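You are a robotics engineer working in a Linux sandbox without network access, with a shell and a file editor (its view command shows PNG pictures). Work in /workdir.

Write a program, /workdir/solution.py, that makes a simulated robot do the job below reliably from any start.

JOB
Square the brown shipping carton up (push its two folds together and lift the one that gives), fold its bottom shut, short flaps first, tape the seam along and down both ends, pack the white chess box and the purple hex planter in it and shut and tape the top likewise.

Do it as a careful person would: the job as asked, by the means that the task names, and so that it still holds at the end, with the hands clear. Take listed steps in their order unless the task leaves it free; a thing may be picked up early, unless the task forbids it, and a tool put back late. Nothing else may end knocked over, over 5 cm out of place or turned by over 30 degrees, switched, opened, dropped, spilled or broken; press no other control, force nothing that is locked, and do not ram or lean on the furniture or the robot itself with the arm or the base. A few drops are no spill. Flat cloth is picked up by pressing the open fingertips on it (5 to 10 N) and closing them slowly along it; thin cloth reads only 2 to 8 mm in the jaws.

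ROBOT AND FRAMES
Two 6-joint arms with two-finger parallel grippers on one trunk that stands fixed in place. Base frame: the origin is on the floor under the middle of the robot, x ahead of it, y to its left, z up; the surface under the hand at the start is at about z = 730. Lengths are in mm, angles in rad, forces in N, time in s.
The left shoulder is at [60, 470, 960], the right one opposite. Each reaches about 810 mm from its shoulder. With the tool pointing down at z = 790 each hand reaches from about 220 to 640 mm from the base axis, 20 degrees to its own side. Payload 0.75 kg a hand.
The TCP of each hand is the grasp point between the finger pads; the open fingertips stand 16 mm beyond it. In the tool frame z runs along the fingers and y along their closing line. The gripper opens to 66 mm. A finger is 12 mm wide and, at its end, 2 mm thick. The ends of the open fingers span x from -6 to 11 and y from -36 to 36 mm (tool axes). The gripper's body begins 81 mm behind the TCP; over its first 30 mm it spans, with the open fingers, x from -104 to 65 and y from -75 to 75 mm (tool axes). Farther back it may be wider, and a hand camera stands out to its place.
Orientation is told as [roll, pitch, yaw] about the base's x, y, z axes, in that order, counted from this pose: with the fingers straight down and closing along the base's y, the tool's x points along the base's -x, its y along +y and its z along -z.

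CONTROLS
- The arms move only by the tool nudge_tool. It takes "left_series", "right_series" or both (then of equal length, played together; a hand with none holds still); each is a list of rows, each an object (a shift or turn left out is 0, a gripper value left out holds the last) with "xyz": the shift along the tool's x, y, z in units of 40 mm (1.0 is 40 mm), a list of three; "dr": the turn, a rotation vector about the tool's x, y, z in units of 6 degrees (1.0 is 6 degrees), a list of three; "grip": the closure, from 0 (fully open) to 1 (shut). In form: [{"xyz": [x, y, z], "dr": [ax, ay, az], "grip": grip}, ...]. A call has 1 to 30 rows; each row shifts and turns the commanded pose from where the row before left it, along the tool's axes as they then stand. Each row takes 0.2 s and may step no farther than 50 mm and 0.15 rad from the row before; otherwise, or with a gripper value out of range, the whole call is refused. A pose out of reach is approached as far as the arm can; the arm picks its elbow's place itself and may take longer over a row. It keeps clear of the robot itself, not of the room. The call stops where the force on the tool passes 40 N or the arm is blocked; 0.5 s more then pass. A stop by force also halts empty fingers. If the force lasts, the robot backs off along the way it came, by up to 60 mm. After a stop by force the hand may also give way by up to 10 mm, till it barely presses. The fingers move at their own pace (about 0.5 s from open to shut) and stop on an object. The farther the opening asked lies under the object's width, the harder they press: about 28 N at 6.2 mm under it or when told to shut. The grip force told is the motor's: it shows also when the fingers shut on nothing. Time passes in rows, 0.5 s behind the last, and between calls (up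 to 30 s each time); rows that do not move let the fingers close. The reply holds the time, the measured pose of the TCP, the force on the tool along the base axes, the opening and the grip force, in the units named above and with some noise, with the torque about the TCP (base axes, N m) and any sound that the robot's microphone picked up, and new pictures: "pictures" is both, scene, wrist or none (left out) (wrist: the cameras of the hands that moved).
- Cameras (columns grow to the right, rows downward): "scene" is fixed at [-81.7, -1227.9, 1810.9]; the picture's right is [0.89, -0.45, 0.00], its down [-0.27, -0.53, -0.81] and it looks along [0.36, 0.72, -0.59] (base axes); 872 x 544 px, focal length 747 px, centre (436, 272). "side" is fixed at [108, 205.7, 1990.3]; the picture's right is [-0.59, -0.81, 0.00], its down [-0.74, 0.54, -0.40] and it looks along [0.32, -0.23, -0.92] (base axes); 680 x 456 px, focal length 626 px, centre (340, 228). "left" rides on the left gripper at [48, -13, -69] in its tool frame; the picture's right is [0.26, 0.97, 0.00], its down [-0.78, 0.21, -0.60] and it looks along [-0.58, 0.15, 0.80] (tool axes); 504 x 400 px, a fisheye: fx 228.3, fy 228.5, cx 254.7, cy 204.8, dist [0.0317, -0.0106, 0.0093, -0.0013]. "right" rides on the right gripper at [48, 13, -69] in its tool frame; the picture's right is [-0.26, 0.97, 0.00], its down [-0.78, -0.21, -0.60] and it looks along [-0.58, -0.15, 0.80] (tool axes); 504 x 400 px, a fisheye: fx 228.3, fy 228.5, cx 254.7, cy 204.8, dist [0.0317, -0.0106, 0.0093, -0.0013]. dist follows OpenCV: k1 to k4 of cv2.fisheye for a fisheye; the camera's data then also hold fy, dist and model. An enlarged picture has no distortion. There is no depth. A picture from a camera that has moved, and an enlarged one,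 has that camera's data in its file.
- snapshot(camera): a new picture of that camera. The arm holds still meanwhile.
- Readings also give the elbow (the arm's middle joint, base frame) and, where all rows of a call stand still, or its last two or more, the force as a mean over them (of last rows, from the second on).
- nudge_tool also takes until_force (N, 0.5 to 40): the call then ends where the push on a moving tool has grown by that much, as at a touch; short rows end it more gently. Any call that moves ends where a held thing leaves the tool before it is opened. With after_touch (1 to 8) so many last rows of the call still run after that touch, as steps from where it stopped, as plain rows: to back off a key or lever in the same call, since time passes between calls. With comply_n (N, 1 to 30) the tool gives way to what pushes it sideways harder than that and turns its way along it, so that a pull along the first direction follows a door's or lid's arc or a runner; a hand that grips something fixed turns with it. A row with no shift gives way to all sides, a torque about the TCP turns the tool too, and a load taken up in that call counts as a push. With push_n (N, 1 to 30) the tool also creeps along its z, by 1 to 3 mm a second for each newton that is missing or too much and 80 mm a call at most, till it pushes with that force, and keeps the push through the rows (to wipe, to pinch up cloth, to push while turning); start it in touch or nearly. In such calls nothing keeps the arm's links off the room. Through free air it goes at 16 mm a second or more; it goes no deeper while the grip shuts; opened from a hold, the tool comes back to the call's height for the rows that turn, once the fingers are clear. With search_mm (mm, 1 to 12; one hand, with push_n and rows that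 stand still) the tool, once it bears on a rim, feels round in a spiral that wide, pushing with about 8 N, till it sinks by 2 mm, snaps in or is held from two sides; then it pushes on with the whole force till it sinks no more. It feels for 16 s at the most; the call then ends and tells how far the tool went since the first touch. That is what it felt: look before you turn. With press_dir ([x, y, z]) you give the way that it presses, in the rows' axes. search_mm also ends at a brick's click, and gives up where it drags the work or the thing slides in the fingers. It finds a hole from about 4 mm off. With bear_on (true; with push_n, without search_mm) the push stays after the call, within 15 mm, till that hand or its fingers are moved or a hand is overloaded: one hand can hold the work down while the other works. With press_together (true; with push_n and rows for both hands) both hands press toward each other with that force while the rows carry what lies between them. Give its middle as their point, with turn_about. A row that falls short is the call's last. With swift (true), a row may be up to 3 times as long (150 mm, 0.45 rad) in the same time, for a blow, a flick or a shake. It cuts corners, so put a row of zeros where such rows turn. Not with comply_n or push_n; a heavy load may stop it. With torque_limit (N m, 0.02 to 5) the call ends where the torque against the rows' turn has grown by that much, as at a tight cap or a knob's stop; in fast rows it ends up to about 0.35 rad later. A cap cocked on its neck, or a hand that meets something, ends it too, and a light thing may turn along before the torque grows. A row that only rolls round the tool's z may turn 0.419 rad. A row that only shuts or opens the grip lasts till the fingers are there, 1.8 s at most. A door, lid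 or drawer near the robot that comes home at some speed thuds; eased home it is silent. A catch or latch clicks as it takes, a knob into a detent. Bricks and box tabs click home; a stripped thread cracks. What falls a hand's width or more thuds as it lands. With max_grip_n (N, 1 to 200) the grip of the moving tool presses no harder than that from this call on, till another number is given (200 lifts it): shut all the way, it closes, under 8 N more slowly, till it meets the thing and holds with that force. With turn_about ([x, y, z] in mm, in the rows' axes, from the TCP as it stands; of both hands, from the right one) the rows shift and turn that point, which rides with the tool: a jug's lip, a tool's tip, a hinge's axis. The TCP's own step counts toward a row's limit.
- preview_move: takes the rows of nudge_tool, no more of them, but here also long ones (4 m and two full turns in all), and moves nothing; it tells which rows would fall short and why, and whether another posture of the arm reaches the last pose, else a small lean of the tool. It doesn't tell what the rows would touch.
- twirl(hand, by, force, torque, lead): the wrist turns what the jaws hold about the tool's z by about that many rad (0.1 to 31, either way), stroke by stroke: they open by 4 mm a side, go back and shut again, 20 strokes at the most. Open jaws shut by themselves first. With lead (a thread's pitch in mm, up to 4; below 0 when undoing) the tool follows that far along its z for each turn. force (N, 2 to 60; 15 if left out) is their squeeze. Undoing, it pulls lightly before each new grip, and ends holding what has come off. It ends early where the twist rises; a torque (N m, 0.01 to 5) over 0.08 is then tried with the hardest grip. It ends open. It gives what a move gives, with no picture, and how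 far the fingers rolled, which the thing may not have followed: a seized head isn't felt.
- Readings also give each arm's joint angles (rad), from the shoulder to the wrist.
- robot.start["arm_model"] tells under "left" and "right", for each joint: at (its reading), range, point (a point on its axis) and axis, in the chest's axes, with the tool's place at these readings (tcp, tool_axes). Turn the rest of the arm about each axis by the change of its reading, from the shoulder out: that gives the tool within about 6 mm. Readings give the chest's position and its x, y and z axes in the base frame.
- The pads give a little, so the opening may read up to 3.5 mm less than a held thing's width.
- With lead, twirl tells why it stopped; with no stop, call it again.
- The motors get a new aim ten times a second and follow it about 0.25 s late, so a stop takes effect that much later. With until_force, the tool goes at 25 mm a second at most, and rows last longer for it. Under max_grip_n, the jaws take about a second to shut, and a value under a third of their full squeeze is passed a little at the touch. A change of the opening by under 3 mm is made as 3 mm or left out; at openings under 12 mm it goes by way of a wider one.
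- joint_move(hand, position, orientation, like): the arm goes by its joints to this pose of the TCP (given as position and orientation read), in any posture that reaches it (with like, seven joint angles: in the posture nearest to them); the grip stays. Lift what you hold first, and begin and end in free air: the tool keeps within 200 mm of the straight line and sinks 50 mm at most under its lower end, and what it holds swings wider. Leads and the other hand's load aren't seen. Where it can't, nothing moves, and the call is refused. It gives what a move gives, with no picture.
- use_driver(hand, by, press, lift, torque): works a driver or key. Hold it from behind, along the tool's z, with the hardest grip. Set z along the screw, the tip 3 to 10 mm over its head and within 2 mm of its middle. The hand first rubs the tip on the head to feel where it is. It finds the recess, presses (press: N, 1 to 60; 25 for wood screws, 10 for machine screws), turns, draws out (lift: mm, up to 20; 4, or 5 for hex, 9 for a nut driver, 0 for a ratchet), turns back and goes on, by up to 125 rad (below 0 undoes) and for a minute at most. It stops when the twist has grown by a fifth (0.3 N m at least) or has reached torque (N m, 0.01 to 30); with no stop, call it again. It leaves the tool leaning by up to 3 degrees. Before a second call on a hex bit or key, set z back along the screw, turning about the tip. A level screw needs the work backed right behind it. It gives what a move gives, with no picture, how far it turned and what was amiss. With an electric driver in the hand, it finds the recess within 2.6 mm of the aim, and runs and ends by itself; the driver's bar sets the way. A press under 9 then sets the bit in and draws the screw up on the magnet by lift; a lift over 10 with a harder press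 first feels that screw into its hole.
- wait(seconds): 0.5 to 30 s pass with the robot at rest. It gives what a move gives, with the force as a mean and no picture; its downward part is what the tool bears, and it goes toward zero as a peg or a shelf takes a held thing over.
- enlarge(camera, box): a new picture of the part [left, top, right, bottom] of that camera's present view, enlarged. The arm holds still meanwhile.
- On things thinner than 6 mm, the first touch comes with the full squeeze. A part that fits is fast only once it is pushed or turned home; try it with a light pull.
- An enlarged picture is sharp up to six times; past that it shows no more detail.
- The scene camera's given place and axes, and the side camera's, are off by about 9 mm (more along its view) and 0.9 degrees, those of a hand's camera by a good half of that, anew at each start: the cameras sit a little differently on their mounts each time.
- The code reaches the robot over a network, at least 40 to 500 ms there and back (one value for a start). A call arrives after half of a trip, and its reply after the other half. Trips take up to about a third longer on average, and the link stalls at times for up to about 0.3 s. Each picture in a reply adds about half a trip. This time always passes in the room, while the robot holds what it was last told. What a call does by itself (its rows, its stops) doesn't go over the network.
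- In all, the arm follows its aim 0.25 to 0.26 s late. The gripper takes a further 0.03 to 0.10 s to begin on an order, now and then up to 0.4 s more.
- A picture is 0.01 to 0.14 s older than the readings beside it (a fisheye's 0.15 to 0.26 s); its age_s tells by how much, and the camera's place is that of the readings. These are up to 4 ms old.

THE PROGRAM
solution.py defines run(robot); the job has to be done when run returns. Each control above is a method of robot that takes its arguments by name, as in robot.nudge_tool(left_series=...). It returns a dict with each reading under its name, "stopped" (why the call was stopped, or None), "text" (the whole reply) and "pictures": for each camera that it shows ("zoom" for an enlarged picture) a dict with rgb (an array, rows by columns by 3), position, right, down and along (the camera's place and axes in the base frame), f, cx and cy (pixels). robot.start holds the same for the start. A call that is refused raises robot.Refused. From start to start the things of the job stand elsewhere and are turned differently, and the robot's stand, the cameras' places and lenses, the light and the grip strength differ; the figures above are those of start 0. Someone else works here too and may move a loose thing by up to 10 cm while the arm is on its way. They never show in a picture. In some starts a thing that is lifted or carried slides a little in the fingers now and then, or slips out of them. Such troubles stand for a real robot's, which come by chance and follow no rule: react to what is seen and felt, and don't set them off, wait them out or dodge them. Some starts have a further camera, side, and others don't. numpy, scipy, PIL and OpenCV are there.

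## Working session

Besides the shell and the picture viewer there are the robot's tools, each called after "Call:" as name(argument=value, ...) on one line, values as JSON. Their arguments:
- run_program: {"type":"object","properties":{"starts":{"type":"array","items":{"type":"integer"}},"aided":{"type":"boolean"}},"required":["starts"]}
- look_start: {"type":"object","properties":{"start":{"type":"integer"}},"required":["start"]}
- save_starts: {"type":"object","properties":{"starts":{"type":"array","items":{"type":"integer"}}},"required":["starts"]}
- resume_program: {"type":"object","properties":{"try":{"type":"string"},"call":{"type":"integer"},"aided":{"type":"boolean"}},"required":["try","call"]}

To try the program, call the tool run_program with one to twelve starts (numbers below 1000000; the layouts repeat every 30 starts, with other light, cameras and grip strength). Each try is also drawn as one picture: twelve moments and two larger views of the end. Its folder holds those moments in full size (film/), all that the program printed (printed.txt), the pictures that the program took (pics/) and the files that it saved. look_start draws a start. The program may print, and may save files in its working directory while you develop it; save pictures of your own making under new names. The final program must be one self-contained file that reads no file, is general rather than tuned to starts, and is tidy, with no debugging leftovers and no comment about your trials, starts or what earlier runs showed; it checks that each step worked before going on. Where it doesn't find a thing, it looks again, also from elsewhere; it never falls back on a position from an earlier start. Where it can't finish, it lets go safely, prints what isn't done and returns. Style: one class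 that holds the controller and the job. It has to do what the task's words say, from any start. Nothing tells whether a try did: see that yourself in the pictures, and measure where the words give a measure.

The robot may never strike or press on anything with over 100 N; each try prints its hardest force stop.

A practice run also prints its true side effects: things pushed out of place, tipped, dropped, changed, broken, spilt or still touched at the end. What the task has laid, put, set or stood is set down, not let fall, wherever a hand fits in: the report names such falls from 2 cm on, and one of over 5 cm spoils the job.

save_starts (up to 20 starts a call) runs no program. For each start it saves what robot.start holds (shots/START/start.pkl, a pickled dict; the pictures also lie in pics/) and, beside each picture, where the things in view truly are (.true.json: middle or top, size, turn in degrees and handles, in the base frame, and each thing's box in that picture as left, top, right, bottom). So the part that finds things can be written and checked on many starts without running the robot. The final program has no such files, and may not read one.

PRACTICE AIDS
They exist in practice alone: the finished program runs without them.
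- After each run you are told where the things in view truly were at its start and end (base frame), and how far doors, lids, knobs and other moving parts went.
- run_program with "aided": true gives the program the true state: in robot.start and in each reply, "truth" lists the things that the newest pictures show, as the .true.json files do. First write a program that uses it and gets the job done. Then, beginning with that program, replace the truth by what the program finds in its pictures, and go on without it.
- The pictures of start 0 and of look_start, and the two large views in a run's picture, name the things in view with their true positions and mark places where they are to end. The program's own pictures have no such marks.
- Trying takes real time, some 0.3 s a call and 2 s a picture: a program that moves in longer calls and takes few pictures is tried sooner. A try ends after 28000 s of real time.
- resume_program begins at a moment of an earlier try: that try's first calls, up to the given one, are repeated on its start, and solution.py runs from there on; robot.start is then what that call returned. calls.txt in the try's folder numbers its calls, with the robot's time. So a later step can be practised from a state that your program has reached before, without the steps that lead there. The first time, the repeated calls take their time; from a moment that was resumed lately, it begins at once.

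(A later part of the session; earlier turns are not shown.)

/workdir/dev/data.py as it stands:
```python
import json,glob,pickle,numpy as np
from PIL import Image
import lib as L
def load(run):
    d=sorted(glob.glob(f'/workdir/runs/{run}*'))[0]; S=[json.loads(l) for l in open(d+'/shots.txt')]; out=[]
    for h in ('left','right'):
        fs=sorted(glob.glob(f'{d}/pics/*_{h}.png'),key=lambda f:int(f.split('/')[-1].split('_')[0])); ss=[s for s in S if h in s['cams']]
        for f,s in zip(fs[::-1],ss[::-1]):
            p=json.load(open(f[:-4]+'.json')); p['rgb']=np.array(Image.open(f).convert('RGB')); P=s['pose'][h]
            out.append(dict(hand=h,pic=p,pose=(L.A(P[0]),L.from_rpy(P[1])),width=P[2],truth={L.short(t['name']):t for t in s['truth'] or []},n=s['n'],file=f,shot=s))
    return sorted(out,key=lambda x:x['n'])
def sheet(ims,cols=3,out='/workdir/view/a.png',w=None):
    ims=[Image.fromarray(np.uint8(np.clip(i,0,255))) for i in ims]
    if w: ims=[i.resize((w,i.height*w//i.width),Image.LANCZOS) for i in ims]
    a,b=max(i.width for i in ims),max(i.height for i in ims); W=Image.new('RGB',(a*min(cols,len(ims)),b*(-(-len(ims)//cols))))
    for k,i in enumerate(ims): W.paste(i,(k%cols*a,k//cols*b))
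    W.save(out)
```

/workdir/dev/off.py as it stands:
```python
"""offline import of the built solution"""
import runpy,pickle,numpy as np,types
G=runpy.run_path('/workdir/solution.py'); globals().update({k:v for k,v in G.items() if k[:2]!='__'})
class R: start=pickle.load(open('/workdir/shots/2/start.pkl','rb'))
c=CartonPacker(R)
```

```bash
cd /workdir && cat src/20_see.py src/25_shapes.py
```

```text
    # ------------------------------------------------------------------ the cameras

    FIELD = 1.1  # radius of a fisheye's picture, in focal lengths
    CELL = 4.0
    MOUNT = {"left": (vec(47.8, -12.8, -69.4), spin((-0.545, -0.4195, 1.262))),
             "right": (vec(47.8, 12.8, -69.4), spin((-0.449, -0.5824, 1.759)))}
    FINGER = solid([(-1.35, -0.2, 15), (8.8, -0.2, 15), (-1.35, 1.4, 15), (8.4, 1.4, 15), (-15.1, 3.4, -25),
                    (19, 3.4, -25), (16.8, 17.8, -25), (-11, 17.8, -25)], 4.0, -20)
    KNUCKLE = solid([(-15, 3, -24), (20, 3, -24), (17, 18, -22), (-30, 5, -64), (26, 3, -60), (-12, 18, -22),
                     (21, 38, -32), (21, 47, -48), (22, 47, -75), (-22, 47, -75), (-24, 4, -75), (22, 4, -75)])
    RAIL = Part(block(48, 170, 40), vec(0, 0, -91), np.eye(3), None)
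    CARD, PURPLE = vec(1, -0.5, -0.5), vec(0.2, -0.4, 0.2)
    WHITE, PALE = vec(0.8, -1.9, 1.2), vec(-0.5, 0, 1)  # white against the table, and against card
    BLUE, ORANGE, BLACK = vec(-0.4, 0, 0.4), vec(0.5, 0, -0.5), vec(-0.15, -0.15, -0.15)

    @staticmethod
    def project(view, d):
        """Pixels of points given in the camera's axes."""
        radius = np.hypot(d[..., 0], d[..., 1]) + 1e-9
        angle = np.arctan2(radius, d[..., 2])
        return view.centre + view.focal * d[..., :2] * (np.interp(angle, *view.lens) / radius)[..., None]

    @staticmethod
    def pick(image, pixels):
        """Values of an image between its pixels."""
        flat = pixels.reshape(-1, 2).astype(np.float32)
        padded = np.resize(flat, (len(flat) // 256 + 1, 256, 2))
        values = cv2.remap(image, padded, None, cv2.INTER_LINEAR, borderMode=cv2.BORDER_CONSTANT)
        return values.reshape(-1, *image.shape[2:])[:len(flat)].reshape(*pixels.shape[:-1], *image.shape[2:])

    def camera(self, hand, q, errors=None):
        """Where a hand's camera truly is, and its axes, at these readings of the joints."""
        errors = self.errors[hand] if errors is None else errors
        p, R = self.forward(hand, q + errors[:6])
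        eye, axes = self.mount(hand, errors[6:])
        return p + R @ eye, R @ axes

    def mount(self, hand, errors):
        eye, axes = self.MOUNT[hand]
        return eye + errors[:3], spin(errors[3:]) @ axes

    def fingers(self, width, body):
        return [Part(body, Y * side * width / 2, np.diag([1.0, side, 1.0]), self.BLACK) for side in (1, -1)]

    def develop(self, hand, picture):
        """A hand's picture as log colours, with its lens and the readings that belong to it."""
        angles = np.linspace(0, np.pi, 1200)
        bent = angles * (1 + sum(k * np.minimum(angles, 1.3) ** (2 * i + 2) for i, k in enumerate(picture["dist"])))
        view = SimpleNamespace(hand=hand, q=self.angles(hand), width=self.width(hand), lens=(angles, bent),
                               focal=vec(picture["f"], picture["fy"]), centre=vec(picture["cx"], picture["cy"]) - 0.5)
        view.colour = np.log(cv2.GaussianBlur(np.asarray(picture["rgb"], np.float32), (0, 0), 0.6) + 20)
        own, other = (self.balls(h, self.true_angles(h), with_load=False) for h in (hand, HANDS[hand == "left"]))
        view.arms = [np.concatenate([a[-4:], b]) for a, b in zip(own, other)]
        self.mask(view)
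        return view

    def mask(self, view, hand_hides=True):
        """Marks where the picture shows the room, and not the lens's rim or the robot."""
        rows, columns = view.colour.shape[:2]
        d = (np.stack(np.meshgrid(np.arange(1.5, columns, 4), np.arange(1.5, rows, 4)), -1) - view.centre) / view.focal
        radius = np.linalg.norm(d, axis=-1, keepdims=True) + 1e-9
        angle = np.interp(radius, *view.lens[::-1])
        eye, axes = self.mount(view.hand, self.errors[view.hand][6:])
        rays = np.concatenate([d / radius * np.sin(angle), np.cos(angle)], -1) @ axes.T
        clear = radius[..., 0] < self.FIELD
        if hand_hides:
            for part in [self.RAIL, *self.fingers(view.width, self.FINGER), *self.fingers(view.width, self.KNUCKLE)]:
                clear &= np.isinf(self.depths(eye, rays, part))
            place, turned = self.camera(view.hand, view.q)
            sights = (view.arms[0] - place) @ turned @ axes.T
            clear &= (rays @ sights.T < np.sqrt(np.abs((sights ** 2).sum(1) - view.arms[1] ** 2))).all(-1)
        view.clear = cv2.erode(cv2.resize(np.float32(clear), (columns, rows)), np.ones((3, 3), np.uint8), borderValue=0)

    def peek(self, hand, target, side=Z, distance=270):
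        """A picture of a place from about that side of it, taken from a free pose near the hand's present one."""
        eye, axes = self.MOUNT[hand]
        sight, options = frame(axes[:, 2] - 0.3 * axes[:, 1], Y), []
        for _ in range(700):
            back = unit(unit(side) + self.dice.normal(size=3) * self.dice.uniform(0, 0.5))
            R = frame(-back, self.dice.normal(size=3)) @ sight.T
            farther = self.dice.uniform(0, 90)
            q = self.joints(hand, target + back * (distance + farther) - R @ eye, R)
            if q is not None and self.spare(hand, q) > 0.15:
                options.append((900 * norm(back - unit(side)) + 1.5 * farther
                                + norm((q - self.true_angles(hand)) * self.EFFORT), q))
        for _, q in sorted(options, key=lambda option: option[0]):
            if self.clearance(hand, q) > 35:
                self.travel(hand, Way(*self.forward(hand, q), None if len(self.held[hand]) else 0))
                break
        return self.look(hand)

    def look(self, hand):
        """A picture from a hand, taken once the arm has come to rest."""
        self.call("wait", seconds=0.5)
        return self.develop(hand, self.call("snapshot", camera=hand)["pictures"][hand])

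    @staticmethod
    def depths(eye, directions, part):
        """How many lengths of each direction away from the eye the part is met."""
        normals = part.body.faces[:, :3] @ part.R.T
        heights = normals @ (eye - part.p) + part.body.faces[:, 3]
        slopes = directions @ normals.T + 1e-12
        enter = np.where(slopes < 0, -heights / slopes, 0).max(-1)
        leave = np.where(slopes > 0, -heights / slopes, np.inf).min(-1)
        return np.where(enter < leave, enter, np.inf)

    def outline(self, view, camera, parts):
        """The visible points on the parts' contours, with their pixels and the way outward there."""
        eye, axes = camera
        found = []
        for index, (body, p, R, tint) in enumerate(parts):
            if tint is None:
                continue
            local_eye = (eye - p) @ R
            facing = body.sides[..., :3] @ local_eye + body.sides[..., 3] > 0
            rim = facing[:, 0] != facing[:, 1]
            points, tangents = body.points[rim], body.tangents[rim]
            outward = np.cross(tangents, points - local_eye)
            outward *= (np.sign((outward * body.sides[rim, :, :3].sum(1)).sum(1))
                        / (np.linalg.norm(outward, axis=1) + 1e-9))[:, None]
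            found.append((np.full(len(points), index), points, p + points @ R.T - eye, tangents @ R.T, outward @ R.T))
        owner, local, sight, tangent, outward = map(np.concatenate, zip(*found))
        pixel = self.project(view, sight @ axes)
        along = self.project(view, (sight + tangent) @ axes) - pixel
        across = along[:, ::-1] * vec(1, -1) / (np.linalg.norm(along, axis=1)[:, None] + 1e-9)
        across *= np.sign(((self.project(view, (sight + outward) @ axes) - pixel) * across).sum(1))[:, None]
        distance = np.linalg.norm(sight, axis=1)
        near, far = (vec([self.depths(eye, sight + outward * gap, part) for part in parts]) for gap in (0.2, 2.5))
        tints = vec([np.zeros(3) if part.tint is None else part.tint for part in parts])
        inner = np.isfinite(far.min(0)) & (tints[far.argmin(0)] == tints[owner]).all(1)
        keep = (near.min(0) > 1 - 1.5 / distance) & ~(inner & (far.min(0) < 1 + 4 / distance))
        keep &= self.pick(view.clear, pixel) > 0.99
        return SimpleNamespace(owner=owner[keep], local=local[keep], pixel=pixel[keep], across=across[keep],
                               tint=tints[owner[keep]], inner=inner[keep])

    def match(self, view, camera, parts, reach):
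        """Adds to the outline how far outward, within reach, the picture shows an edge, and how clearly."""
        rim = self.outline(view, camera, parts)
        blur = 2 + reach // 8
        steps = np.arange(-reach - blur, reach + blur + 1.0)
        pixels = rim.pixel[:, None] + rim.across[:, None] * steps[:, None]
        weights = np.where(rim.inner[:, None], 1 / 3, rim.tint)
        profile, clear = (self.pick(view.colour, pixels) * weights[:, None]).sum(2), self.pick(view.clear, pixels)
        span = 2 * reach + 1
        contrast = sum(profile[:, blur - k:blur - k + span] - profile[:, blur + k:blur + k + span]
                       for k in range(1, blur + 1)) / blur
        contrast = np.where(rim.inner[:, None], np.abs(contrast), contrast)
        contrast *= np.minimum(clear[:, :span], clear[:, -span:]) > 0.99
        peak = np.zeros_like(contrast)
        peak[:, 1:-1] = contrast[:, 1:-1] * (contrast[:, 1:-1] >= np.maximum(contrast[:, :-2], contrast[:, 2:]))
        best = np.argmax(np.sqrt(np.maximum(peak, 0)) / (1 + (steps[blur:-blur] / reach) ** 2), 1).clip(1, span - 2)
        before, at, after = (contrast[np.arange(len(best)), best + k] for k in (-1, 0, 1))
        rim.offset = best - reach + np.clip((after - before) / (2 * (2 * at - before - after) + 1e-9), -0.5, 0.5)
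        strength = peak[np.arange(len(best)), best]
        rim.trust = np.where(rim.inner, 0.4 * np.clip(strength / 0.1 - 0.4, 0, 1), np.clip(strength / 0.15 - 0.4, 0, 1))
        return rim

    def fit(self, views, stage, guess, spread, reaches=(24, 16, 10, 6, 4, 3)):
        """The parameters at which stage, which gives a camera and parts for each view, best meets the edges."""
        x = vec(guess)
        for reach in reaches:
            rims = [self.match(view, *shown, reach) for view, shown in zip(views, stage(x))]

            def misses(values):
                out = []
                for view, rim, ((eye, axes), parts) in zip(views, rims, stage(values)):
                    p, R = (vec([part[k] for part in parts])[rim.owner] for k in (1, 2))
                    pixel = self.project(view, (p + np.einsum("nij,nj->ni", R, rim.local) - eye) @ axes)
                    out.append(((pixel - rim.pixel) * rim.across).sum(1) - rim.offset)
                return np.concatenate(out)

            miss, trust = misses(x), np.concatenate([rim.trust for rim in rims])
            slopes = np.column_stack([(misses(x + 0.01 * step) - miss) / 0.01 for step in np.diag(spread)])
            change, away = np.zeros(len(x)), (x - guess) / spread
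            for scale in np.geomspace(reach, 0.6 + reach / 8, 6):
                weight = trust / (1 + ((miss + slopes @ change) / scale) ** 2) ** 2 / (1.2 + reach / 8) ** 2
                information = slopes.T @ (slopes * weight[:, None]) + np.eye(len(x))
                change = -np.linalg.solve(information, slopes.T @ (weight * miss) + away)
            x = x + change * spread
        met = (np.abs(miss + slopes @ change) < 2) & (trust > 0.2)
        outer = ~np.concatenate([rim.inner for rim in rims])
        seen_in = np.repeat(np.arange(len(views)), [len(rim.inner) for rim in rims])
        hits, tries = (np.bincount(seen_in[chosen], minlength=len(views)) for chosen in (met & outer, outer))
        return SimpleNamespace(x=x, doubt=np.sqrt(np.diag(np.linalg.inv(information))) * spread, count=met.sum(),
                               score=np.where(met, 1, np.where(outer, -2, -0.5)).sum(),
                               share=hits.sum() / max(tries.sum(), 1), shares=(hits + 8) / (tries + 8))

    def sighting(self, view, points):
        """Where a view shows these points, and how well: near and steep is best."""
        eye, axes = self.camera(view.hand, view.q)
        pixels, sight = self.project(view, (points - eye) @ axes), eye - points
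        return pixels, (self.pick(view.clear, pixels) > 0.99) * (300 * sight[..., 2] / (sight ** 2).sum(-1)) ** 4

    def colours(self, views, points):
        """The log colours, less the table's, that the views show at these points."""
        total, weights = 0, 1e-9
        for view in views:
            pixels, weight = self.sighting(view, points)
            total = total + (self.pick(view.colour, pixels) - self.tone[view.hand]) * weight[..., None]
            weights = weights + weight
        return total / weights[..., None], weights > 0.01

    def grid(self, height):
        x, y = np.meshgrid(np.arange(160, 900, self.CELL), np.arange(-800, 480, self.CELL), indexing="ij")
        return np.stack([x, y, np.full_like(x, TABLE + height)], -1)

    def learn_tone(self, hand, views):
        """Notes the colour in which a hand's camera shows the table."""
        colours, seen = self.colours(views, self.grid(0)[15:95, 30:270])
        colours = colours[seen] + self.tone[hand]
        greenness = colours @ vec(-1, 1, 0)
        self.tone[hand] = np.median(colours[greenness >= np.percentile(greenness, 60)], 0)

    def find_patches(self, points, likeness, length, width):
        """The places where a rectangle fills a map of likeness (-1 to 1) well, the best first, and how it is turned there."""
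        reach = np.hypot(length, width) / 2 + 25
        x, y = np.meshgrid(*[np.arange(-(reach // self.CELL), reach // self.CELL + 1) * self.CELL] * 2, indexing="ij")
        scores = []
        for yaw in range(0, 180, 5):
            beyond = np.maximum(np.abs(x * cos(yaw) + y * sin(yaw)) - length / 2,
                                np.abs(y * cos(yaw) - x * sin(yaw)) - width / 2)
            inside, ring = beyond < 0, (beyond > 4) & (beyond < 24)
            kernel = np.float32(0.6 * inside / inside.sum() - 0.4 * ring / ring.sum())
            scores.append(cv2.filter2D(np.float32(likeness), -1, kernel, borderType=cv2.BORDER_CONSTANT).ravel())
        points, yaws, scores, found = points.reshape(-1, 3), 5 * np.argmax(scores, 0), np.max(scores, 0), []
        while len(found) < 4 and scores.max() > 0.25:
            found.append((points[scores.argmax()], yaws[scores.argmax()]))
            scores[np.linalg.norm(points - found[-1][0], axis=1) < length] = 0
        return found

    # ------------------------------------------------------------------ the things

    LENGTH, WIDTH, FLAP, PLY = 210.0, 140.0, 72.0, 3.8
    WALLS = {WIDTH: block(WIDTH + 2, 93.2, PLY), LENGTH: block(LENGTH + 2, 101, PLY)}
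    FLAPS = {WIDTH: block(WIDTH - 4.5, FLAP, PLY), LENGTH: block(LENGTH - 4.5, FLAP, PLY)}
    ROLLER, ROLLER_RADIUS = vec(104.5, -57.5, 29), 13.0
    SHAPES = {
        "chess box": [Part(block(120.5, 52.5, 37), Z * 18.5, np.eye(3), WHITE),
                      Part(block(30, 52, 1), vec(-45, 0, 37), np.eye(3), BLACK)],
        "planter": [Part(solid([toward(60 * k) * r + Z * z for k in range(6) for r, z in ((21.2, -21), (27.6, 21))], 6.0),
                         Z * 21, np.eye(3), PURPLE)],
        "tape gun": [Part(prism(53.7, 47, 32), Z * 28.5, np.eye(3), ORANGE),
                     Part(prism(53.7, 1, 48), Z * 52.5, np.eye(3), vec(0.4, 0.3, -0.3)),
                     *(Part(prism(radius, 0.6, 40), Z * z, np.eye(3), vec(-0.5, -0.1, 0.2))
                       for radius, z in ((37.2, 53.3), (35, 4.5))),
                     Part(solid([(x, y, z) for x, y in ((-94, -18), (-94, 39), (14, 39), (95, -31), (89, -40)) for z in (-1, 1)]),
                          vec(18, -24, 2), np.eye(3), None),
                     Part(block(104, 1, 47), vec(71.5, -20, 28.5), turn(Z, -62), None),
                     Part(block(132, 21.5, 28), vec(-125, -26.4, 28), np.eye(3), BLUE),
                     Part(prism(13.5, 53, 8), ROLLER, np.eye(3), BLACK)]}

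    # How the gun may lie after a fall: on either face, or on either edge, on one of which it rolls.
    RESTS = [np.eye(3), turn(X, 180), turn(Y, -6.5) @ turn(X, 90), *(turn(Y, by) @ turn(X, -90) for by in (-21, -4, 14, 31, 48))]

    def hinges(self, carton):
        """For each wall its middle, the way outward, its length and half its height."""
        u, v, w = carton.R.T
        d, n = u * cos(carton.angle) + w * sin(carton.angle), w * cos(carton.angle) - u * sin(carton.angle)
        return [(carton.p + shift + out * self.PLY / 2, out, length, half) for shift, out, length, half in (
            (-u * self.LENGTH / 2, n, self.WIDTH, 46.6), (u * self.LENGTH / 2, -n, self.WIDTH, 46.6),
            (-d * self.WIDTH / 2, -w, self.LENGTH, 50.5), (d * self.WIDTH / 2, w, self.LENGTH, 50.5))]

    def panels(self, carton):
        v, parts = carton.R[:, 1], []
        for (middle, out, length, half), folded in zip(self.hinges(carton), np.transpose(carton.flaps)):
            along = np.cross(v, out)
            parts.append(Part(self.WALLS[length], middle, np.column_stack([along, v, out]), self.CARD))
            for end, angle in zip((-v, v), folded):
                reach, face = end * cos(angle) - out * sin(angle), out * cos(angle) + end * sin(angle)
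                parts.append(Part(self.FLAPS[length], middle + end * half + reach * self.FLAP / 2,
                                  np.column_stack([along, reach, face]), self.CARD))
        return parts

    def placed(self, name, p, R):
        return [part._replace(p=p + R @ part.p, R=R @ part.R) for part in self.SHAPES[name]]

    def corners(self, name, p, R):
        return np.vstack([part.p + part.body.corners @ part.R.T for part in self.placed(name, p, R)])

    def lying(self, name, p, R):
        """The place of a thing that is turned so and has been let down on the table."""
        return Way(p * LEVEL + Z * (TABLE - min(self.corners(name, 0, R)[:, 2].min(), 0)), R)

    # What each thing is first found by: a patch's colour, its middle in the thing's axes, and its size.
    MARKS = {"carton": ((0.46, 0.08, -0.1), (0, 0, 10), (350, 245)),
             "chess box": ((0.68, 0.5, 0.58), (18, 0, 34), (88, 54)),
             "planter": ((-1.2, -1.9, -1.0), (0, 0, 28), (50, 50)),
             "tape gun": ((-0.35, -0.1, 0.4), (-120, -28, 40), (130, 28))}

    def likeness(self, views, points, colour):
        """How like a colour (-1 to 1) the views show these points; 0 where none shows them."""
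        colours, seen = self.colours(views, points)
        metric = np.eye(3) - 0.65 / 3
        return seen * np.clip(3 - 5 * np.linalg.norm((colours - colour) @ metric, axis=-1) / norm(colour @ metric), -1, 1)

    def spot(self, name, views, near=None):
        """The rough places (x, y, yaw) in which a thing may lie, going by the patch of its colour."""
        colour, middle, size = map(vec, self.MARKS[name])
        points = self.grid(middle[2])
        likeness = self.likeness(views, points, colour)
        if near is not None:
            likeness *= np.linalg.norm((points - near)[..., :2], axis=-1) < 170 + size[0]
        return [vec(*(p - turn(Z, yaw + more) @ middle)[:2], yaw + more)
                for p, yaw in self.find_patches(points, likeness, *size)
                for more in ((0, 20, 40) if name == "planter" else (0, 180))]

    def spot_fallen_gun(self, views, near):
        """The poses near a place in which the gun's handle and roll best cover what is blue and orange in the views."""
        marks = vec([(x, -26.4, 28) for x in (-75, -110, -145, -180)] + [toward(60 * k) * 44 + Z * 28 for k in range(6)])
        shifts = vec(list(product(range(-260, 261, 13), range(-260, 261, 13), [0])))
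        views, poses = sorted(views, key=lambda view: -self.sighting(view, near + shifts)[1].clip(0, 0.3).sum())[:3], []
        for rest in self.RESTS:
            votes = []
            for yaw in range(0, 360, 15):
                p, R = self.lying("tape gun", near, turn(Z, yaw) @ rest)[:2]
                warmth = self.colours(views, p + shifts[:, None] + marks @ R.T)[0] @ vec(1, 0, -1)
                scores = 2 * (-warmth[:, :4] - 0.2).clip(0, 0.3).sum(1) + (warmth[:, 4:] - 0.7).clip(0, 0.3).sum(1)
                scores = cv2.GaussianBlur(scores.reshape(41, 41), (0, 0), 0.6)
                votes.append((scores.max(), Way(p + shifts[scores.argmax()], R)))
            poses += [pose for _, pose in sorted(votes, key=lambda vote: -vote[0])[:3]]
        return poses

    def locate(self, name, views, near=None, known=False):
        """Notes where a thing lies on the table; tells whether the pictures show it. A known one was seen just now."""
        fallen, before = name == "tape gun" and self.gun_fallen, self.places.get(name)

        def tried(guess):
            corners = self.corners(name, guess.p, guess.R)
            best = sorted(views, key=lambda view: -self.sighting(view, corners)[1].sum())[:3]
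            cameras = [self.camera(view.hand, view.q) for view in best]

            def made(x):
                return self.lying(name, guess.p + x[:3], turn(Z, x[3]) @ guess.R @ spin(np.radians(x[4:]) * fallen))

            def stage(x):
                p, R = made(x)[:2]
                parts = self.placed(name, p + Z * x[2], R) + hiding(self.things.get("carton", []))
                return [(camera, parts) for camera in cameras]

            found = self.fit(best, stage, np.zeros(7), vec(12, 12, 1.5, 12, 2, 2, 8), (20, 20, 12, 8, 5, 3)[not fallen:])
            found.p, found.R = made(found.x)[:2]
            return found

        if fallen:
            guesses = [] if known else self.spot_fallen_gun(views, before.p if near is None else near)
        else:
            guesses = [Way(vec(x, y, TABLE), turn(Z, yaw)) for x, y, yaw in self.spot(name, views, near)]
        found = max(map(tried, guesses + [before] * bool(before)), key=lambda found: found.count * found.share ** 2, default=None)
        self.last = found
        if (found is None or found.count < (45 if fallen and not known else 15)
                or found.share < (0.45 if before and norm(before.p - found.p) < 4 else 0.6)):
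            return False
        if name == "planter" and before:
            found.R = min((found.R @ turn(Z, by) for by in range(0, 360, 60)), key=lambda R: norm(R - before.R))
        self.note(name, found.p, found.R)
        return True

    def note(self, name, p, R):
        self.places[name], self.things[name] = Way(p, R), self.placed(name, p, R)

    def seek(self, name, hand, place):
        """Looks for a thing near a place, from up to three sides."""
        views, home = [], unit((self.SHOULDER[hand] - place) * LEVEL)
        for bearing, distance in ((0, 230), (-70, 300), (70, 300)):
            views.append(self.peek(hand, place + Z * (120 if self.gun_fallen else 20), Z + 0.4 * turn(Z, bearing) @ home, distance))
            if self.locate(name, views, place):
                return True
        return False

    def find(self, name, hand):
        """Looks for a thing where it was last seen, then all over the table, then closely at what has its colour."""
        if name in self.places and self.seek(name, hand, self.places[name].p * LEVEL + Z * TABLE):
            return
        views = self.survey()
        if not self.locate(name, views) and not any(
                self.seek(name, hand, vec(x, y, TABLE)) for x, y, _ in self.spot(name, views)[::2]):
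            raise Unfinished(f"the {name} isn't to be seen")

    def rested(self, carton, height=0.0):
        """The carton let down on the table."""
        lowest = min(part.p[2] - np.abs(part.R[2]) @ part.body.half for part in self.panels(carton))
        return carton._replace(p=carton.p + Z * (TABLE + height - lowest))

    def note_carton(self, carton):
        self.carton, self.things["carton"] = carton, self.panels(carton)

    def fit_carton(self, views, guess, angle=0.01, flaps=0.01, place=(25, 25, 1, 10), reaches=(24, 16, 10, 6, 4, 3)):
        """The carton as the views show it.

        Angle, flaps and place (along, across, up, turned) tell how far these may differ from the guess.
        """
        cameras, axes = [self.camera(view.hand, view.q) for view in views], turn(Z, heading(guess.R[:, 0]))

        def made(x):
            return self.rested(Carton(guess.p + axes @ x[:3], turn(Z, x[3]) @ guess.R, guess.angle + x[4],
                                      guess.flaps + x[5:].reshape(2, 4)), x[2])

        def stage(x):
            parts = self.panels(made(x))
            return [(camera, parts) for camera in cameras]

        spread = np.concatenate([place, [angle], np.broadcast_to(flaps, (2, 4)).ravel()])
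        found = self.fit(views, stage, np.zeros(13), spread, reaches)
        found.carton = made(found.x)
        return found
```

```bash
cd /workdir && ls runs/098_start33/pics | awk -F_ '$1>600 && $1<670' | grep png | tr '\n' ' '; echo; ls runs/098_start53/pics | awk -F_ '($1>199 && $1<230) || ($1>660 && $1<700)' | grep png | tr '\n' ' '; cat tools/mont.py; cat dev/vis.py; cat /tmp/k2.py | head -60
```

```text
601_right.png 604_right.png 611_scene.png 616_right.png 619_right.png 625_scene.png 629_right.png 632_right.png 639_scene.png 643_right.png 646_right.png 650_left.png 653_left.png 660_scene.png 663_right.png 666_right.png 669_right.png 
206_scene.png 210_right.png 213_right.png 221_scene.png 225_right.png 228_right.png 666_scene.png 671_right.png 674_right.png 680_scene.png 684_right.png 687_right.png 694_scene.png 698_right.png #!/usr/bin/env python3
"""mont.py RUN [pattern ...] [-c cols] [-w cellwidth]: montage of a run's pictures -> view/a.png"""
import sys, glob, os, re
from PIL import Image, ImageDraw
a=sys.argv[1:]; cols=3; w=480; out='view/a.png'; pats=[]; lo=-1; hi=1e9
while a:
    x=a.pop(0)
    if x=='-c': cols=int(a.pop(0))
    elif x=='-w': w=int(a.pop(0))
    elif x=='-o': out=a.pop(0)
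    elif x=='-r': lo=int(a.pop(0)); hi=int(a.pop(0))
    else: pats.append(x)
run=pats.pop(0)
d=sorted(glob.glob('/workdir/runs/*'))[-1] if run=='L' else sorted(glob.glob(f'/workdir/runs/{run}*'))[0]
fs=[]
for p in pats or ['']:
    fs+=sorted(glob.glob(f'{d}/{p}') if '/' in p else glob.glob(f'{d}/pics/*{p}*.png'))
def num(f):
    m=re.match(r'\d+',os.path.basename(f)); return int(m.group()) if m else 0
fs=[f for f in fs if lo<=num(f)<=hi]
ims=[Image.open(f).convert('RGB') for f in fs]
ims=[i.resize((w,int(i.height*w/i.width)),Image.LANCZOS) for i in ims]
h=max(i.height for i in ims); rows=(len(ims)+cols-1)//cols
W=Image.new('RGB',(w*min(cols,len(ims)),h*rows))
for j,(f,i) in enumerate(zip(fs,ims)):
    ImageDraw.Draw(i).text((3,2),os.path.basename(f)[:-4],fill=(255,255,0))
    W.paste(i,((j%cols)*w,(j//cols)*h))
W.save('/workdir/'+out); print(d,len(fs),W.size)
exec(open('/workdir/dev/off.py').read())
import sys; sys.path.insert(0,'/workdir/dev')
from data import load,sheet
import lib as L
np.set_printoptions(precision=2, suppress=True, linewidth=200)
def readcam(p): return vec(p['position']),Rotation.from_matrix(np.column_stack([p[k] for k in ('right','down','along')])).as_matrix()
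def truecarton(t):
    p,u,v,w,th=L.true_box(t)
    return Carton(p,np.column_stack([u,v,w]),th,vec([[t.get(k+' '+e,{'now':0})['now'] for k in ('left','right','front','back')] for e in ('bottom','top')]))
def overlay(rgb,view,cam,parts,k=2,reach=3):
    im=cv2.resize(np.uint8(rgb),None,fx=k,fy=k,interpolation=cv2.INTER_CUBIC); r=c.match(view,cam,parts,reach)
    for p,o,t,i in zip(r.pixel,r.offset,r.trust,r.inner):
        col=((0,255,255) if i else (0,0,255)) if t>.2 and abs(o)<1.5 else ((255,255,0) if i else (255,0,0))
        cv2.circle(im,tuple(int(a) for a in ((p+.5)*k-.5)*8),10,col,-1,cv2.LINE_AA,3)
    return im
TRUTH=pickle.load(open('/workdir/dev/truths.pkl','rb'))
def views_of(run,errors=None):
    """developed views of a run (with .rgb, .truth, .pic, .n)"""
    out=[]
    for d in load(run):
        h=d['hand']; sh=d['shot']; q=vec(sh['q'][h]) if 'q' in sh else c.joints(h,*d['pose'])
        c.reading[h+'_joint angles']=np.insert(q,2,0); c.reading[h+'_width']=d['width']
        if errors or 'errors' in sh: c.errors={k:vec(v) for k,v in (errors or sh['errors']).items()}
        v=c.develop(h,d['pic']); v.rgb=d['pic']['rgb']; v.truth=d['truth']; v.pic=d['pic']; v.n=d['n']; v.shot=sh; out.append(v)
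    return out
exec(open('/workdir/dev/vis.py').read())
import glob,re,time
def marks(run):
    return pickle.load(open(glob.glob(f'/workdir/runs/{run}/marks.pkl')[0],'rb'))
def unpack(o):
    if isinstance(o,tuple) and len(o)==2 and isinstance(o[0],str) and o[0][0]=='#': return globals()[o[0][1:]](*map(unpack,o[1]))
    if isinstance(o,dict): return {k:unpack(v) for k,v in o.items()}
    if isinstance(o,list): return [unpack(x) for x in o]
    return o
import json
from PIL import Image
def tape_views(run,every=1):
    M=marks(run); out=[]
    files={int(os.path.basename(f).split('_')[0]):f for f in glob.glob(f'/workdir/runs/{run}/pics/*_right.png')}
    calls=[l.split() for l in open(f'/workdir/runs/{run}/calls.txt')]
    nums=sorted(files); S=[json.loads(l) for l in open(f'/workdir/runs/{run}/shots.txt')]; S=[s for s in S if s['cams']==['right']]
    for s,n in zip(S,nums):
        g=[m for m in M if m[0]=='gun' and m[1]<s['clock']]
        if not g or not 15<s['pose']['right'][2]<30 or not s['pose']['left'][2]<45: continue
        out.append((s,files[n],g[-1][3]))
    for s,f,st in out[::every]:
        st=unpack(st); c.errors=st['errors']; c.tone=st['tone']
        for h in HANDS: c.reading[h+'_joint angles']=np.insert(vec(s['q'][h]),2,0); c.reading[h+'_width']=s['pose'][h][2]
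        pic=json.load(open(f[:-3]+'json')); pic['rgb']=np.array(Image.open(f).convert('RGB'))
        v=c.develop('right',pic); v.rgb=pic['rgb']; v.st=st; v.clock=s['clock']
        T={L.short(t['name']):t for t in s['truth'] or []}
        try: v.box=L.true_box(T)[0]+st['off']
        except Exception: continue
        c.carton=st['carton']; c.in_hand(st['gun']); c.in_hand(c.see_held('tape gun','right',v,c.gun,(6,1.5,4,4,10,5)) or c.gun)
        yield v
import os
if __name__=='__main__':
  ims=[]
  for run in sys.argv[1:]:
    line=run+': '
    for v in tape_views(run,2):
        K=v.st['carton']; mid,e,n=c.rim(); s=(c.tip('right')-mid)@e; true=(v.box-K.p)@n
        p,R=c.pose('right'); G=R@c.gun.R.T; gun=hiding(c.placed('tape gun',p-G@c.gun.p,G)); cam=c.camera('right',v.q)
        res=[]
        for d in (-22,0,22):
            def stage(x): return [(cam,c.panels(K._replace(p=K.p+n*(true+d+x[0])+Z*x[1],R=turn(Z,x[2])@K.R))+gun)]
            try:
                f=c.fit([v],stage,np.zeros(3),vec(20,.7,1),(32,24,16,10,6,4)); res.append(f'{d+f.x[0]:.0f}' if f.count else '-')
            except Exception as ex: res.append('x'); f=None
        line+=f" s{s:.0f}[{','.join(res)}]"+(f"{f.share:.1f}/{f.count}" if f else '')
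        if f and len(ims)<8 and len(line)%2==0: ims.append(overlay(v.rgb,v,*stage(f.x)[0],k=1))
        if len(line)>520: break
    print(line)
  cv2.imwrite('/workdir/view/a.png',np.vstack([np.hstack(ims[i:i+3]) for i in (0,3)])[...,::-1])
```

```bash
cd /workdir && cat src/40_carry.py src/85_pack.py; sed -n 1,40p src/50_flat.py
```

```text
    # ------------------------------------------------------------------ taking and carrying

    # The opening at which the fingers hold each thing, and how hard they may press it.
    HOLDS = {"chess box": (51, 18), "planter": (47, 12), "tape gun": (22, 16)}

    @staticmethod
    def holding(place, grip):
        """The hand's pose for a thing in this place; grip is that pose in the thing's axes."""
        return Way(place.p + place.R @ grip.p, place.R @ grip.R)

    def take(self, name, hand, grips, ahead, width=None):
        """Grasps a thing by the best (cost, grip); ahead gives the (cost, poses) that may follow for a place and a grip."""
        for _ in range(6):
            place = self.places[name]
            plans = []
            for cost, grip in grips:
                way = self.holding(place, grip)
                plans += [(cost + more, [Way(way.p - way.R[:, 2] * 55, way.R, 0), way, *later])
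                          for more, later in ahead(place, grip)]
            above, way, *later = self.choose(hand, plans, (name, "table", "back of the table"))
            grip = Way((way.p - place.p) @ place.R, place.R.T @ way.R)
            self.travel(hand, above)
            if not self.locate(name, [self.look(hand)], place.p, known=True):
                self.find(name, hand)
                continue
            now = self.holding(self.places[name], grip)
            if norm(now.p - way.p) > 15 or norm(twist(now.R.T @ way.R)) > 0.15:
                continue
            self.move(**{hand: Way(now.p - now.R[:, 2] * 36, now.R)})
            self.settle(hand)
            if self.move(**{hand: now}, step=12):
                self.grip(hand, 1, self.HOLDS[name][1])
                if abs(self.width(hand) - (width or self.HOLDS[name][0])) < 8:
                    self.bear(name, hand, grip)
                    self.grasps[name], moved = grip, now.p - way.p
                    return grip, [Way(pose.p + moved, pose.R) for pose in later]
            self.let_go(hand)
            self.find(name, hand)
        raise Unfinished(f"the {name} can't be grasped")

    def bear(self, name, hand, grip):
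        """Notes that a thing now rides with a hand."""
        self.things.pop(name, None)
        self.carried[hand] = name
        balls = []
        for part in (part for part in self.SHAPES[name] if part.tint is not None):
            half = part.body.half
            radius, count = np.sort(half)[1] + 3, int(np.ceil(half.max() / np.sort(half)[1]))
            along = part.R[:, half.argmax()] * max(half.max() - radius * 0.7, 0)
            balls += [(*((part.p + along * share - grip.p) @ grip.R), radius)
                      for share in (np.linspace(-1, 1, count) if count > 1 else [0])]
        self.held[hand] = vec(balls)

    def see_held(self, name, hand, view, grip, spread, turns=((0, 0),)):
        """How a thing lies in a hand, where it swivels, twists and slides; None if the picture doesn't show it."""
        camera = self.mount(hand, self.errors[hand][6:])

        def made(x):
            return Way(grip.p + x[:3], spin(np.radians(x[3:])) @ grip.R)

        def stage(x):
            p, R = made(x)[:2]
            return [(camera, self.placed(name, -p @ R, R.T))]

        found = max((self.fit([view], stage, vec(0, 0, 0, 0, *turned), vec(spread), (32, 24, 16, 10, 6, 4, 3))
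                     for turned in turns), key=lambda found: found.count)
        self.last = found
        return made(found.x) if found.share > 0.45 else None

    def emptied(self, hand):
        self.carried[hand], self.held[hand], self.load[hand], self.point[hand] = None, np.zeros((0, 4)), None, self.FINGERTIP

    def check_hands(self):
        """Raises Slipped where the fingers have shut on the thing that they were carrying."""
        for hand, name in self.carried.items():
            if name and self.width(hand) < self.HOLDS[name][0] - 12:
                self.note(name, self.pose(hand)[0] * LEVEL + Z * TABLE, turn(Z, heading(self.places[name].R[:, 0])))
                self.gun_fallen |= name == "tape gun"
                self.emptied(hand)
                log("SLIP", name, self.pose(hand)[0], self.reading["clock"])
                raise Slipped(f"the {name} has slipped out of the {hand} hand")

    def let_go(self, hand, back=55):
        self.emptied(hand)
        self.grip(hand, 0)
        self.move(**{hand: self.shifted(hand, -self.goal[hand].R[:, 2] * back)}, step=20)

    def put_back(self, hand):
        """Sets what a hand still carries down where it was taken."""
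        name = self.carried[hand]
        if name:
            way = self.holding(self.places[name], self.grasps[name])
            with suppress(Slipped):
                self.travel(hand, Way(way.p + Z * 110, way.R), 25)
                self.move(**{hand: way}, step=8)
                self.note(name, *self.places[name][:2])
                self.let_go(hand)

    def clear_table(self):
        """Moves the two things that are to be packed to either side of the room that the hands need."""
        names = sorted(("chess box", "planter"), key=lambda name: self.places[name].p[0])
        self.spots = dict(zip(names, (vec(290, 195, TABLE), vec(510, 195, TABLE))))
        if norm(self.places[names[1]].p - self.spots[names[0]]) < norm(self.places[names[0]].p - self.spots[names[1]]):
            names.reverse()
        for name in names:
            self.set_aside(name)

    def set_aside(self, name):
        """Brings a thing to its spot, where the left hand can take it for packing."""
        spot, other = self.spots[name], self.places["planter" if name == "chess box" else "chess box"].p
        for _ in range(6):
            place = self.places[name]
            if norm(place.p - spot) < 25 and (name == "planter" or abs(place.R[0, 0]) < 0.3):
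                return
            try:
                self.shift(name, "left", spot, other)
            except Unfinished:
                self.park("left")
                self.shift(name, "right", spot, other)
                self.park("right")
        raise Unfinished(f"the {name} can't be moved aside")

    def shift(self, name, hand, spot, obstacle):
        """Carries a thing to a spot close above the table; where that is out of reach, a little toward the middle."""
        yaws, offsets = ((0, 180), (0, -30, 30)) if name == "chess box" else (range(0, 360, 60), (0,))
        grips = [(abs(tilt) + 3 * abs(lean) + abs(offset) / 2,
                  Way(vec(offset, 0, 29 + abs(lean) / 3), turn(Z, yaw) @ turn(Y, tilt) @ turn(X, lean) @ DOWN))
                 for yaw in yaws for offset in offsets for tilt in range(-48, 49, 12) for lean in range(-20, 21, 10)]

        def ahead(place, grip):
            across = wrap(90 - heading(place.R[:, 0]), 180)
            turns = (across, across - 180 * np.sign(across)) if name == "chess box" else (0, -40, 40)
            nearer = place.p + 70 * unit(vec(400, 130, TABLE) - place.p)
            for cost, end, by in [(abs(by) / 10, spot, by) for by in turns] + [(300, nearer, 0)]:
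                line = place.p + (end - place.p) * np.linspace(0, 1, 7)[:, None]
                lift = Z * (48 if np.linalg.norm(line[1:] - obstacle, axis=1).min() < 95 else 16)
                places = [*(Way(p + lift, turn(Z, by * k / 6) @ place.R) for k, p in enumerate(line)),
                          Way(end + Z, turn(Z, by) @ place.R)]
                yield cost, [self.holding(later, grip) for later in places]

        grip, ways = self.take(name, hand, grips, ahead)
        with suppress(Slipped):
            if self.move(**{hand: ways[:-1]}, step=25):
                self.move(**{hand: ways[-1]}, step=10)
        p, R = self.pose(hand)
        self.note(name, (p - R @ grip.R.T @ grip.p) * LEVEL + Z * TABLE, turn(Z, heading(R @ grip.R[0])))
        self.let_go(hand)
        if not self.locate(name, [self.look(hand)], self.places[name].p):
            self.find(name, hand)

    # ------------------------------------------------------------------ packing

    def packing_grips(self, name):
        """Grips at a thing's top that leave room for the hand, which has to lean to get between the flaps."""
        yaws, offset, height, tilt = (((0, 180), -38, 43, 5) if name == "chess box" else (range(0, 360, 60), 4, 42, 22))
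        return [Way(turn(Z, yaw) @ vec(offset, 0, height), turn(Z, yaw) @ turn(Y, tilt) @ turn(Z, 180) @ DOWN) for yaw in yaws]

    def far_side(self):
        """The way from the carton's middle to the long wall that lies away from the left arm."""
        across = self.rim()[2]
        return across * np.sign(across @ (self.carton.p - self.SHOULDER["left"]))

    def dip(self, from_wall, height, along=0):
        """The left hand's pose over the carton's floor, with its camera side low, this far from the far wall."""
        far = self.far_side()
        return Way(self.carton.p * LEVEL + far * (self.WIDTH / 2 - from_wall) + self.rim()[1] * along + Z * (TABLE + height),
                   frame(far * sin(22) - Z * cos(22), np.cross(Z, far)))

    def see_packed(self, name, guess):
        """Notes where a thing lies in the carton; tells whether the pictures show it there."""
        views = []
        for side in (Z, Z + 0.25 * self.rim()[1], Z - 0.25 * self.rim()[1]):
            views.append(self.peek("left", self.carton.p, side, 230))
            self.note_carton(self.fit_carton(views, self.carton).carton)
            cameras = [self.camera(view.hand, view.q) for view in views]

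            def stage(x):
                parts = [part._replace(tint=self.PALE) if part.tint is self.WHITE else part
                         for part in self.placed(name, guess.p + x[:3], turn(Z, x[3]) @ guess.R)]
                return [(camera, parts + hiding(self.things["carton"])) for camera in cameras]

            found = self.fit(views, stage, np.zeros(4), vec(10, 10, 3, 8), (16, 12, 8, 5, 3))
            log("packed", found.share, found.count, found.x)
            if found.share > 0.5 and found.count > 10:
                self.places[name] = Way(guess.p + found.x[:3], turn(Z, found.x[3]) @ guess.R)
                return True
        return False

    def lift_to_pack(self, name):
        """Takes a thing by its top, in the grip that needs the least turning on the way into the carton."""
        camera_side = heading(-self.far_side())
        grips = [(abs(wrap(heading(self.places[name].R @ grip.R[:, 0]) - camera_side)), grip) for grip in self.packing_grips(name)]
        grip, lifted = self.take(name, "left", grips,
                                 lambda place, grip: [(0, [self.holding(Way(place.p + Z * 50, place.R), grip)])])
        self.move(left=lifted, step=15)
        return grip

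    def pack(self, name, floor):
        """Sets a thing down in the middle of the carton, where the short flaps will pass it."""
        self.find(name, "left")
        try:
            grip = self.lift_to_pack(name)
        except Unfinished:
            log("ASIDE", name)
            self.set_aside(name)
            grip = self.lift_to_pack(name)
        self.item(name, "lifted")
        self.travel("left", self.dip(60, 275), 25)
        view = self.look("left")
        self.note_carton(self.fit_carton([view], self.carton).carton)
        seen = self.see_held(name, "left", view, grip, (4, 1.5, 3, 3, 8, 4))
        log("held", self.last.share, self.last.count, self.last.x)
        grip = seen or grip
        R = self.dip(0, 0).R @ grip.R.T
        corners = self.corners(name, -R @ grip.p, R)
        reach, along = corners @ self.far_side(), -corners.mean(0) @ self.rim()[1]
        from_wall, height = max(reach.max() + 2, 38), max(floor - TABLE - corners[:, 2].min() - 1, 74)
        self.move(left=self.dip(from_wall + 6, 262, along), step=15)
        self.settle("left", 1.5)
        self.item(name, "above")
        self.move(left=[self.dip(from_wall + 6, 185, along), self.dip(from_wall, 148, along)], step=12)
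        self.settle("left", 1.5)
        self.item(name, "in")
        self.move(left=self.dip(from_wall, height + 12, along), step=10)
        self.settle("left", 2.5, Z[None])
        self.item(name, "low")
        self.move(left=self.dip(from_wall, height, along), step=4)
        self.item(name, "down")
        p, hand = self.pose("left")
        self.emptied("left")
        self.grip("left", 0)
        self.item(name, "open")
        self.move(left=self.shifted("left", Z * 130), step=20)
        guess = Way((p - hand @ grip.R.T @ grip.p) * LEVEL + Z * floor, turn(Z, heading(hand @ grip.R[0])))
        self.item(name, "left")
        if not self.see_packed(name, guess):
            raise Unfinished(f"the {name} isn't where it was put")

    def pack_things(self):
        """Lays the chess box across the carton's floor and stands the planter on it."""
        for name, floor in (("chess box", TABLE + 4), ("planter", TABLE + 42)):
            for _ in range(4):
                with suppress(Slipped):
                    self.pack(name, floor)
                    break
            else:
                raise Unfinished(f"the {name} keeps slipping")
            self.mark(name)
        self.park("left")
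        self.see_standing()

    def present_top(self):
        """Brings the packed carton back to the gun, with its flaps ready to be folded."""
        self.place_carton()
        self.make_way()

    # ------------------------------------------------------------------ from flat to standing

    FLAT_PLACE, FLAT_HEADING = vec(412, -165, 0), -90.0

    def see_flat(self):
        views = []
        for side in (vec(-0.2, -0.3, 1), vec(-0.5, 0.2, 1), vec(0.2, -0.6, 1)):
            views.append(self.peek("right", self.carton.p, side, 320))
            found = self.fit_carton(views, self.carton)
            for place in self.spot("carton", views)[:int(found.share < 0.8)]:
                place[2] -= 180 * round((place[2] - heading(self.carton.R[:, 0])) / 180)
                found = self.fit_carton(views, self.flat(*place))
            if found.share > 0.8 and found.count > 50:
                return self.note_carton(found.carton)
        raise Unfinished("the flat carton isn't to be seen")

    def pressing(self, hand, points):
        """The poses in which shut fingers, leaning no more than they must, pass through these points."""
        out = unit((np.mean(points, 0) - self.SHOULDER[hand]) * LEVEL)
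        frames = [(tilt, frame(out * sin(tilt) - Z * cos(tilt), np.cross(Z, out))) for tilt in (12, 20, 28, 36, 44)]
        return self.choose(hand, [(tilt, [self.at_tip(p, R, 1) for p in points]) for tilt, R in frames])

    def slide_flat(self, spots, to, by):
        """Presses on the flat at spots (by hand, from its middle), and so moves it and turns it."""
        middle = self.carton.p * LEVEL + Z * (TABLE + 12)
        ways = {h: self.pressing(h, [middle + (to - middle) * LEVEL * share + turn(Z, by * share) @ spot
                                     for share in np.linspace(0, 1, 5)]) for h, spot in spots.items()}
        for h, (first, *_) in ways.items():
            self.travel(h, first._replace(p=first.p + Z * 35))
        if self.move(**{h: w[0]._replace(push=-Z * 9) for h, w in ways.items()}, step=12):
            self.move(**{h: [way._replace(push=-Z * 9) for way in w] for h, w in ways.items()}, step=16)
        self.move(**{h: [self.shifted(h, Z * z) for z in (0, 2, 5, 10, 45)] for h in ways})
        self.note_carton(self.flat(*to[:2], heading(self.carton.R[:, 0]) + by))

    def arrange_flat(self):
        """Lays the flat between the hands, its bottom flaps toward the robot."""
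        for _ in range(14):
            by, off = wrap(self.FLAT_HEADING - heading(self.carton.R[:, 0])), (self.carton.p - self.FLAT_PLACE) * LEVEL
            if abs(by) < 5 and abs(off[0]) < 15 and abs(off[1]) < 30:
```

```bash
cd /workdir && python - <<'E'
from PIL import Image
import glob
fs=['runs/098_start33/pics/616_right.png','runs/098_start33/pics/619_right.png','runs/098_start33/pics/653_left.png']
def first(run,lo):
    return sorted([f for f in glob.glob(f'runs/{run}/pics/*_left.png') if int(f.split('/')[-1].split('_')[0])>lo],key=lambda f:int(f.split('/')[-1].split('_')[0]))[0]
import re
l=first('098_start53',788); n=int(l.split('/')[-1].split('_')[0])
r=sorted([f for f in glob.glob('runs/098_start53/pics/*_right.png') if 760<int(f.split('/')[-1].split('_')[0])],key=lambda f:int(f.split('/')[-1].split('_')[0]))[:2]
fs+=r+[l]; print(fs)
W=Image.new('RGB',(504*3,800))
for i,f in enumerate(fs): W.paste(Image.open(f).convert('RGB'),(504*(i%3),400*(i//3)))
W.save('view/a.png')
E
```

```text
['runs/098_start33/pics/616_right.png', 'runs/098_start33/pics/619_right.png', 'runs/098_start33/pics/653_left.png', 'runs/098_start53/pics/762_right.png', 'runs/098_start53/pics/765_right.png', 'runs/098_start53/pics/801_left.png']
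```

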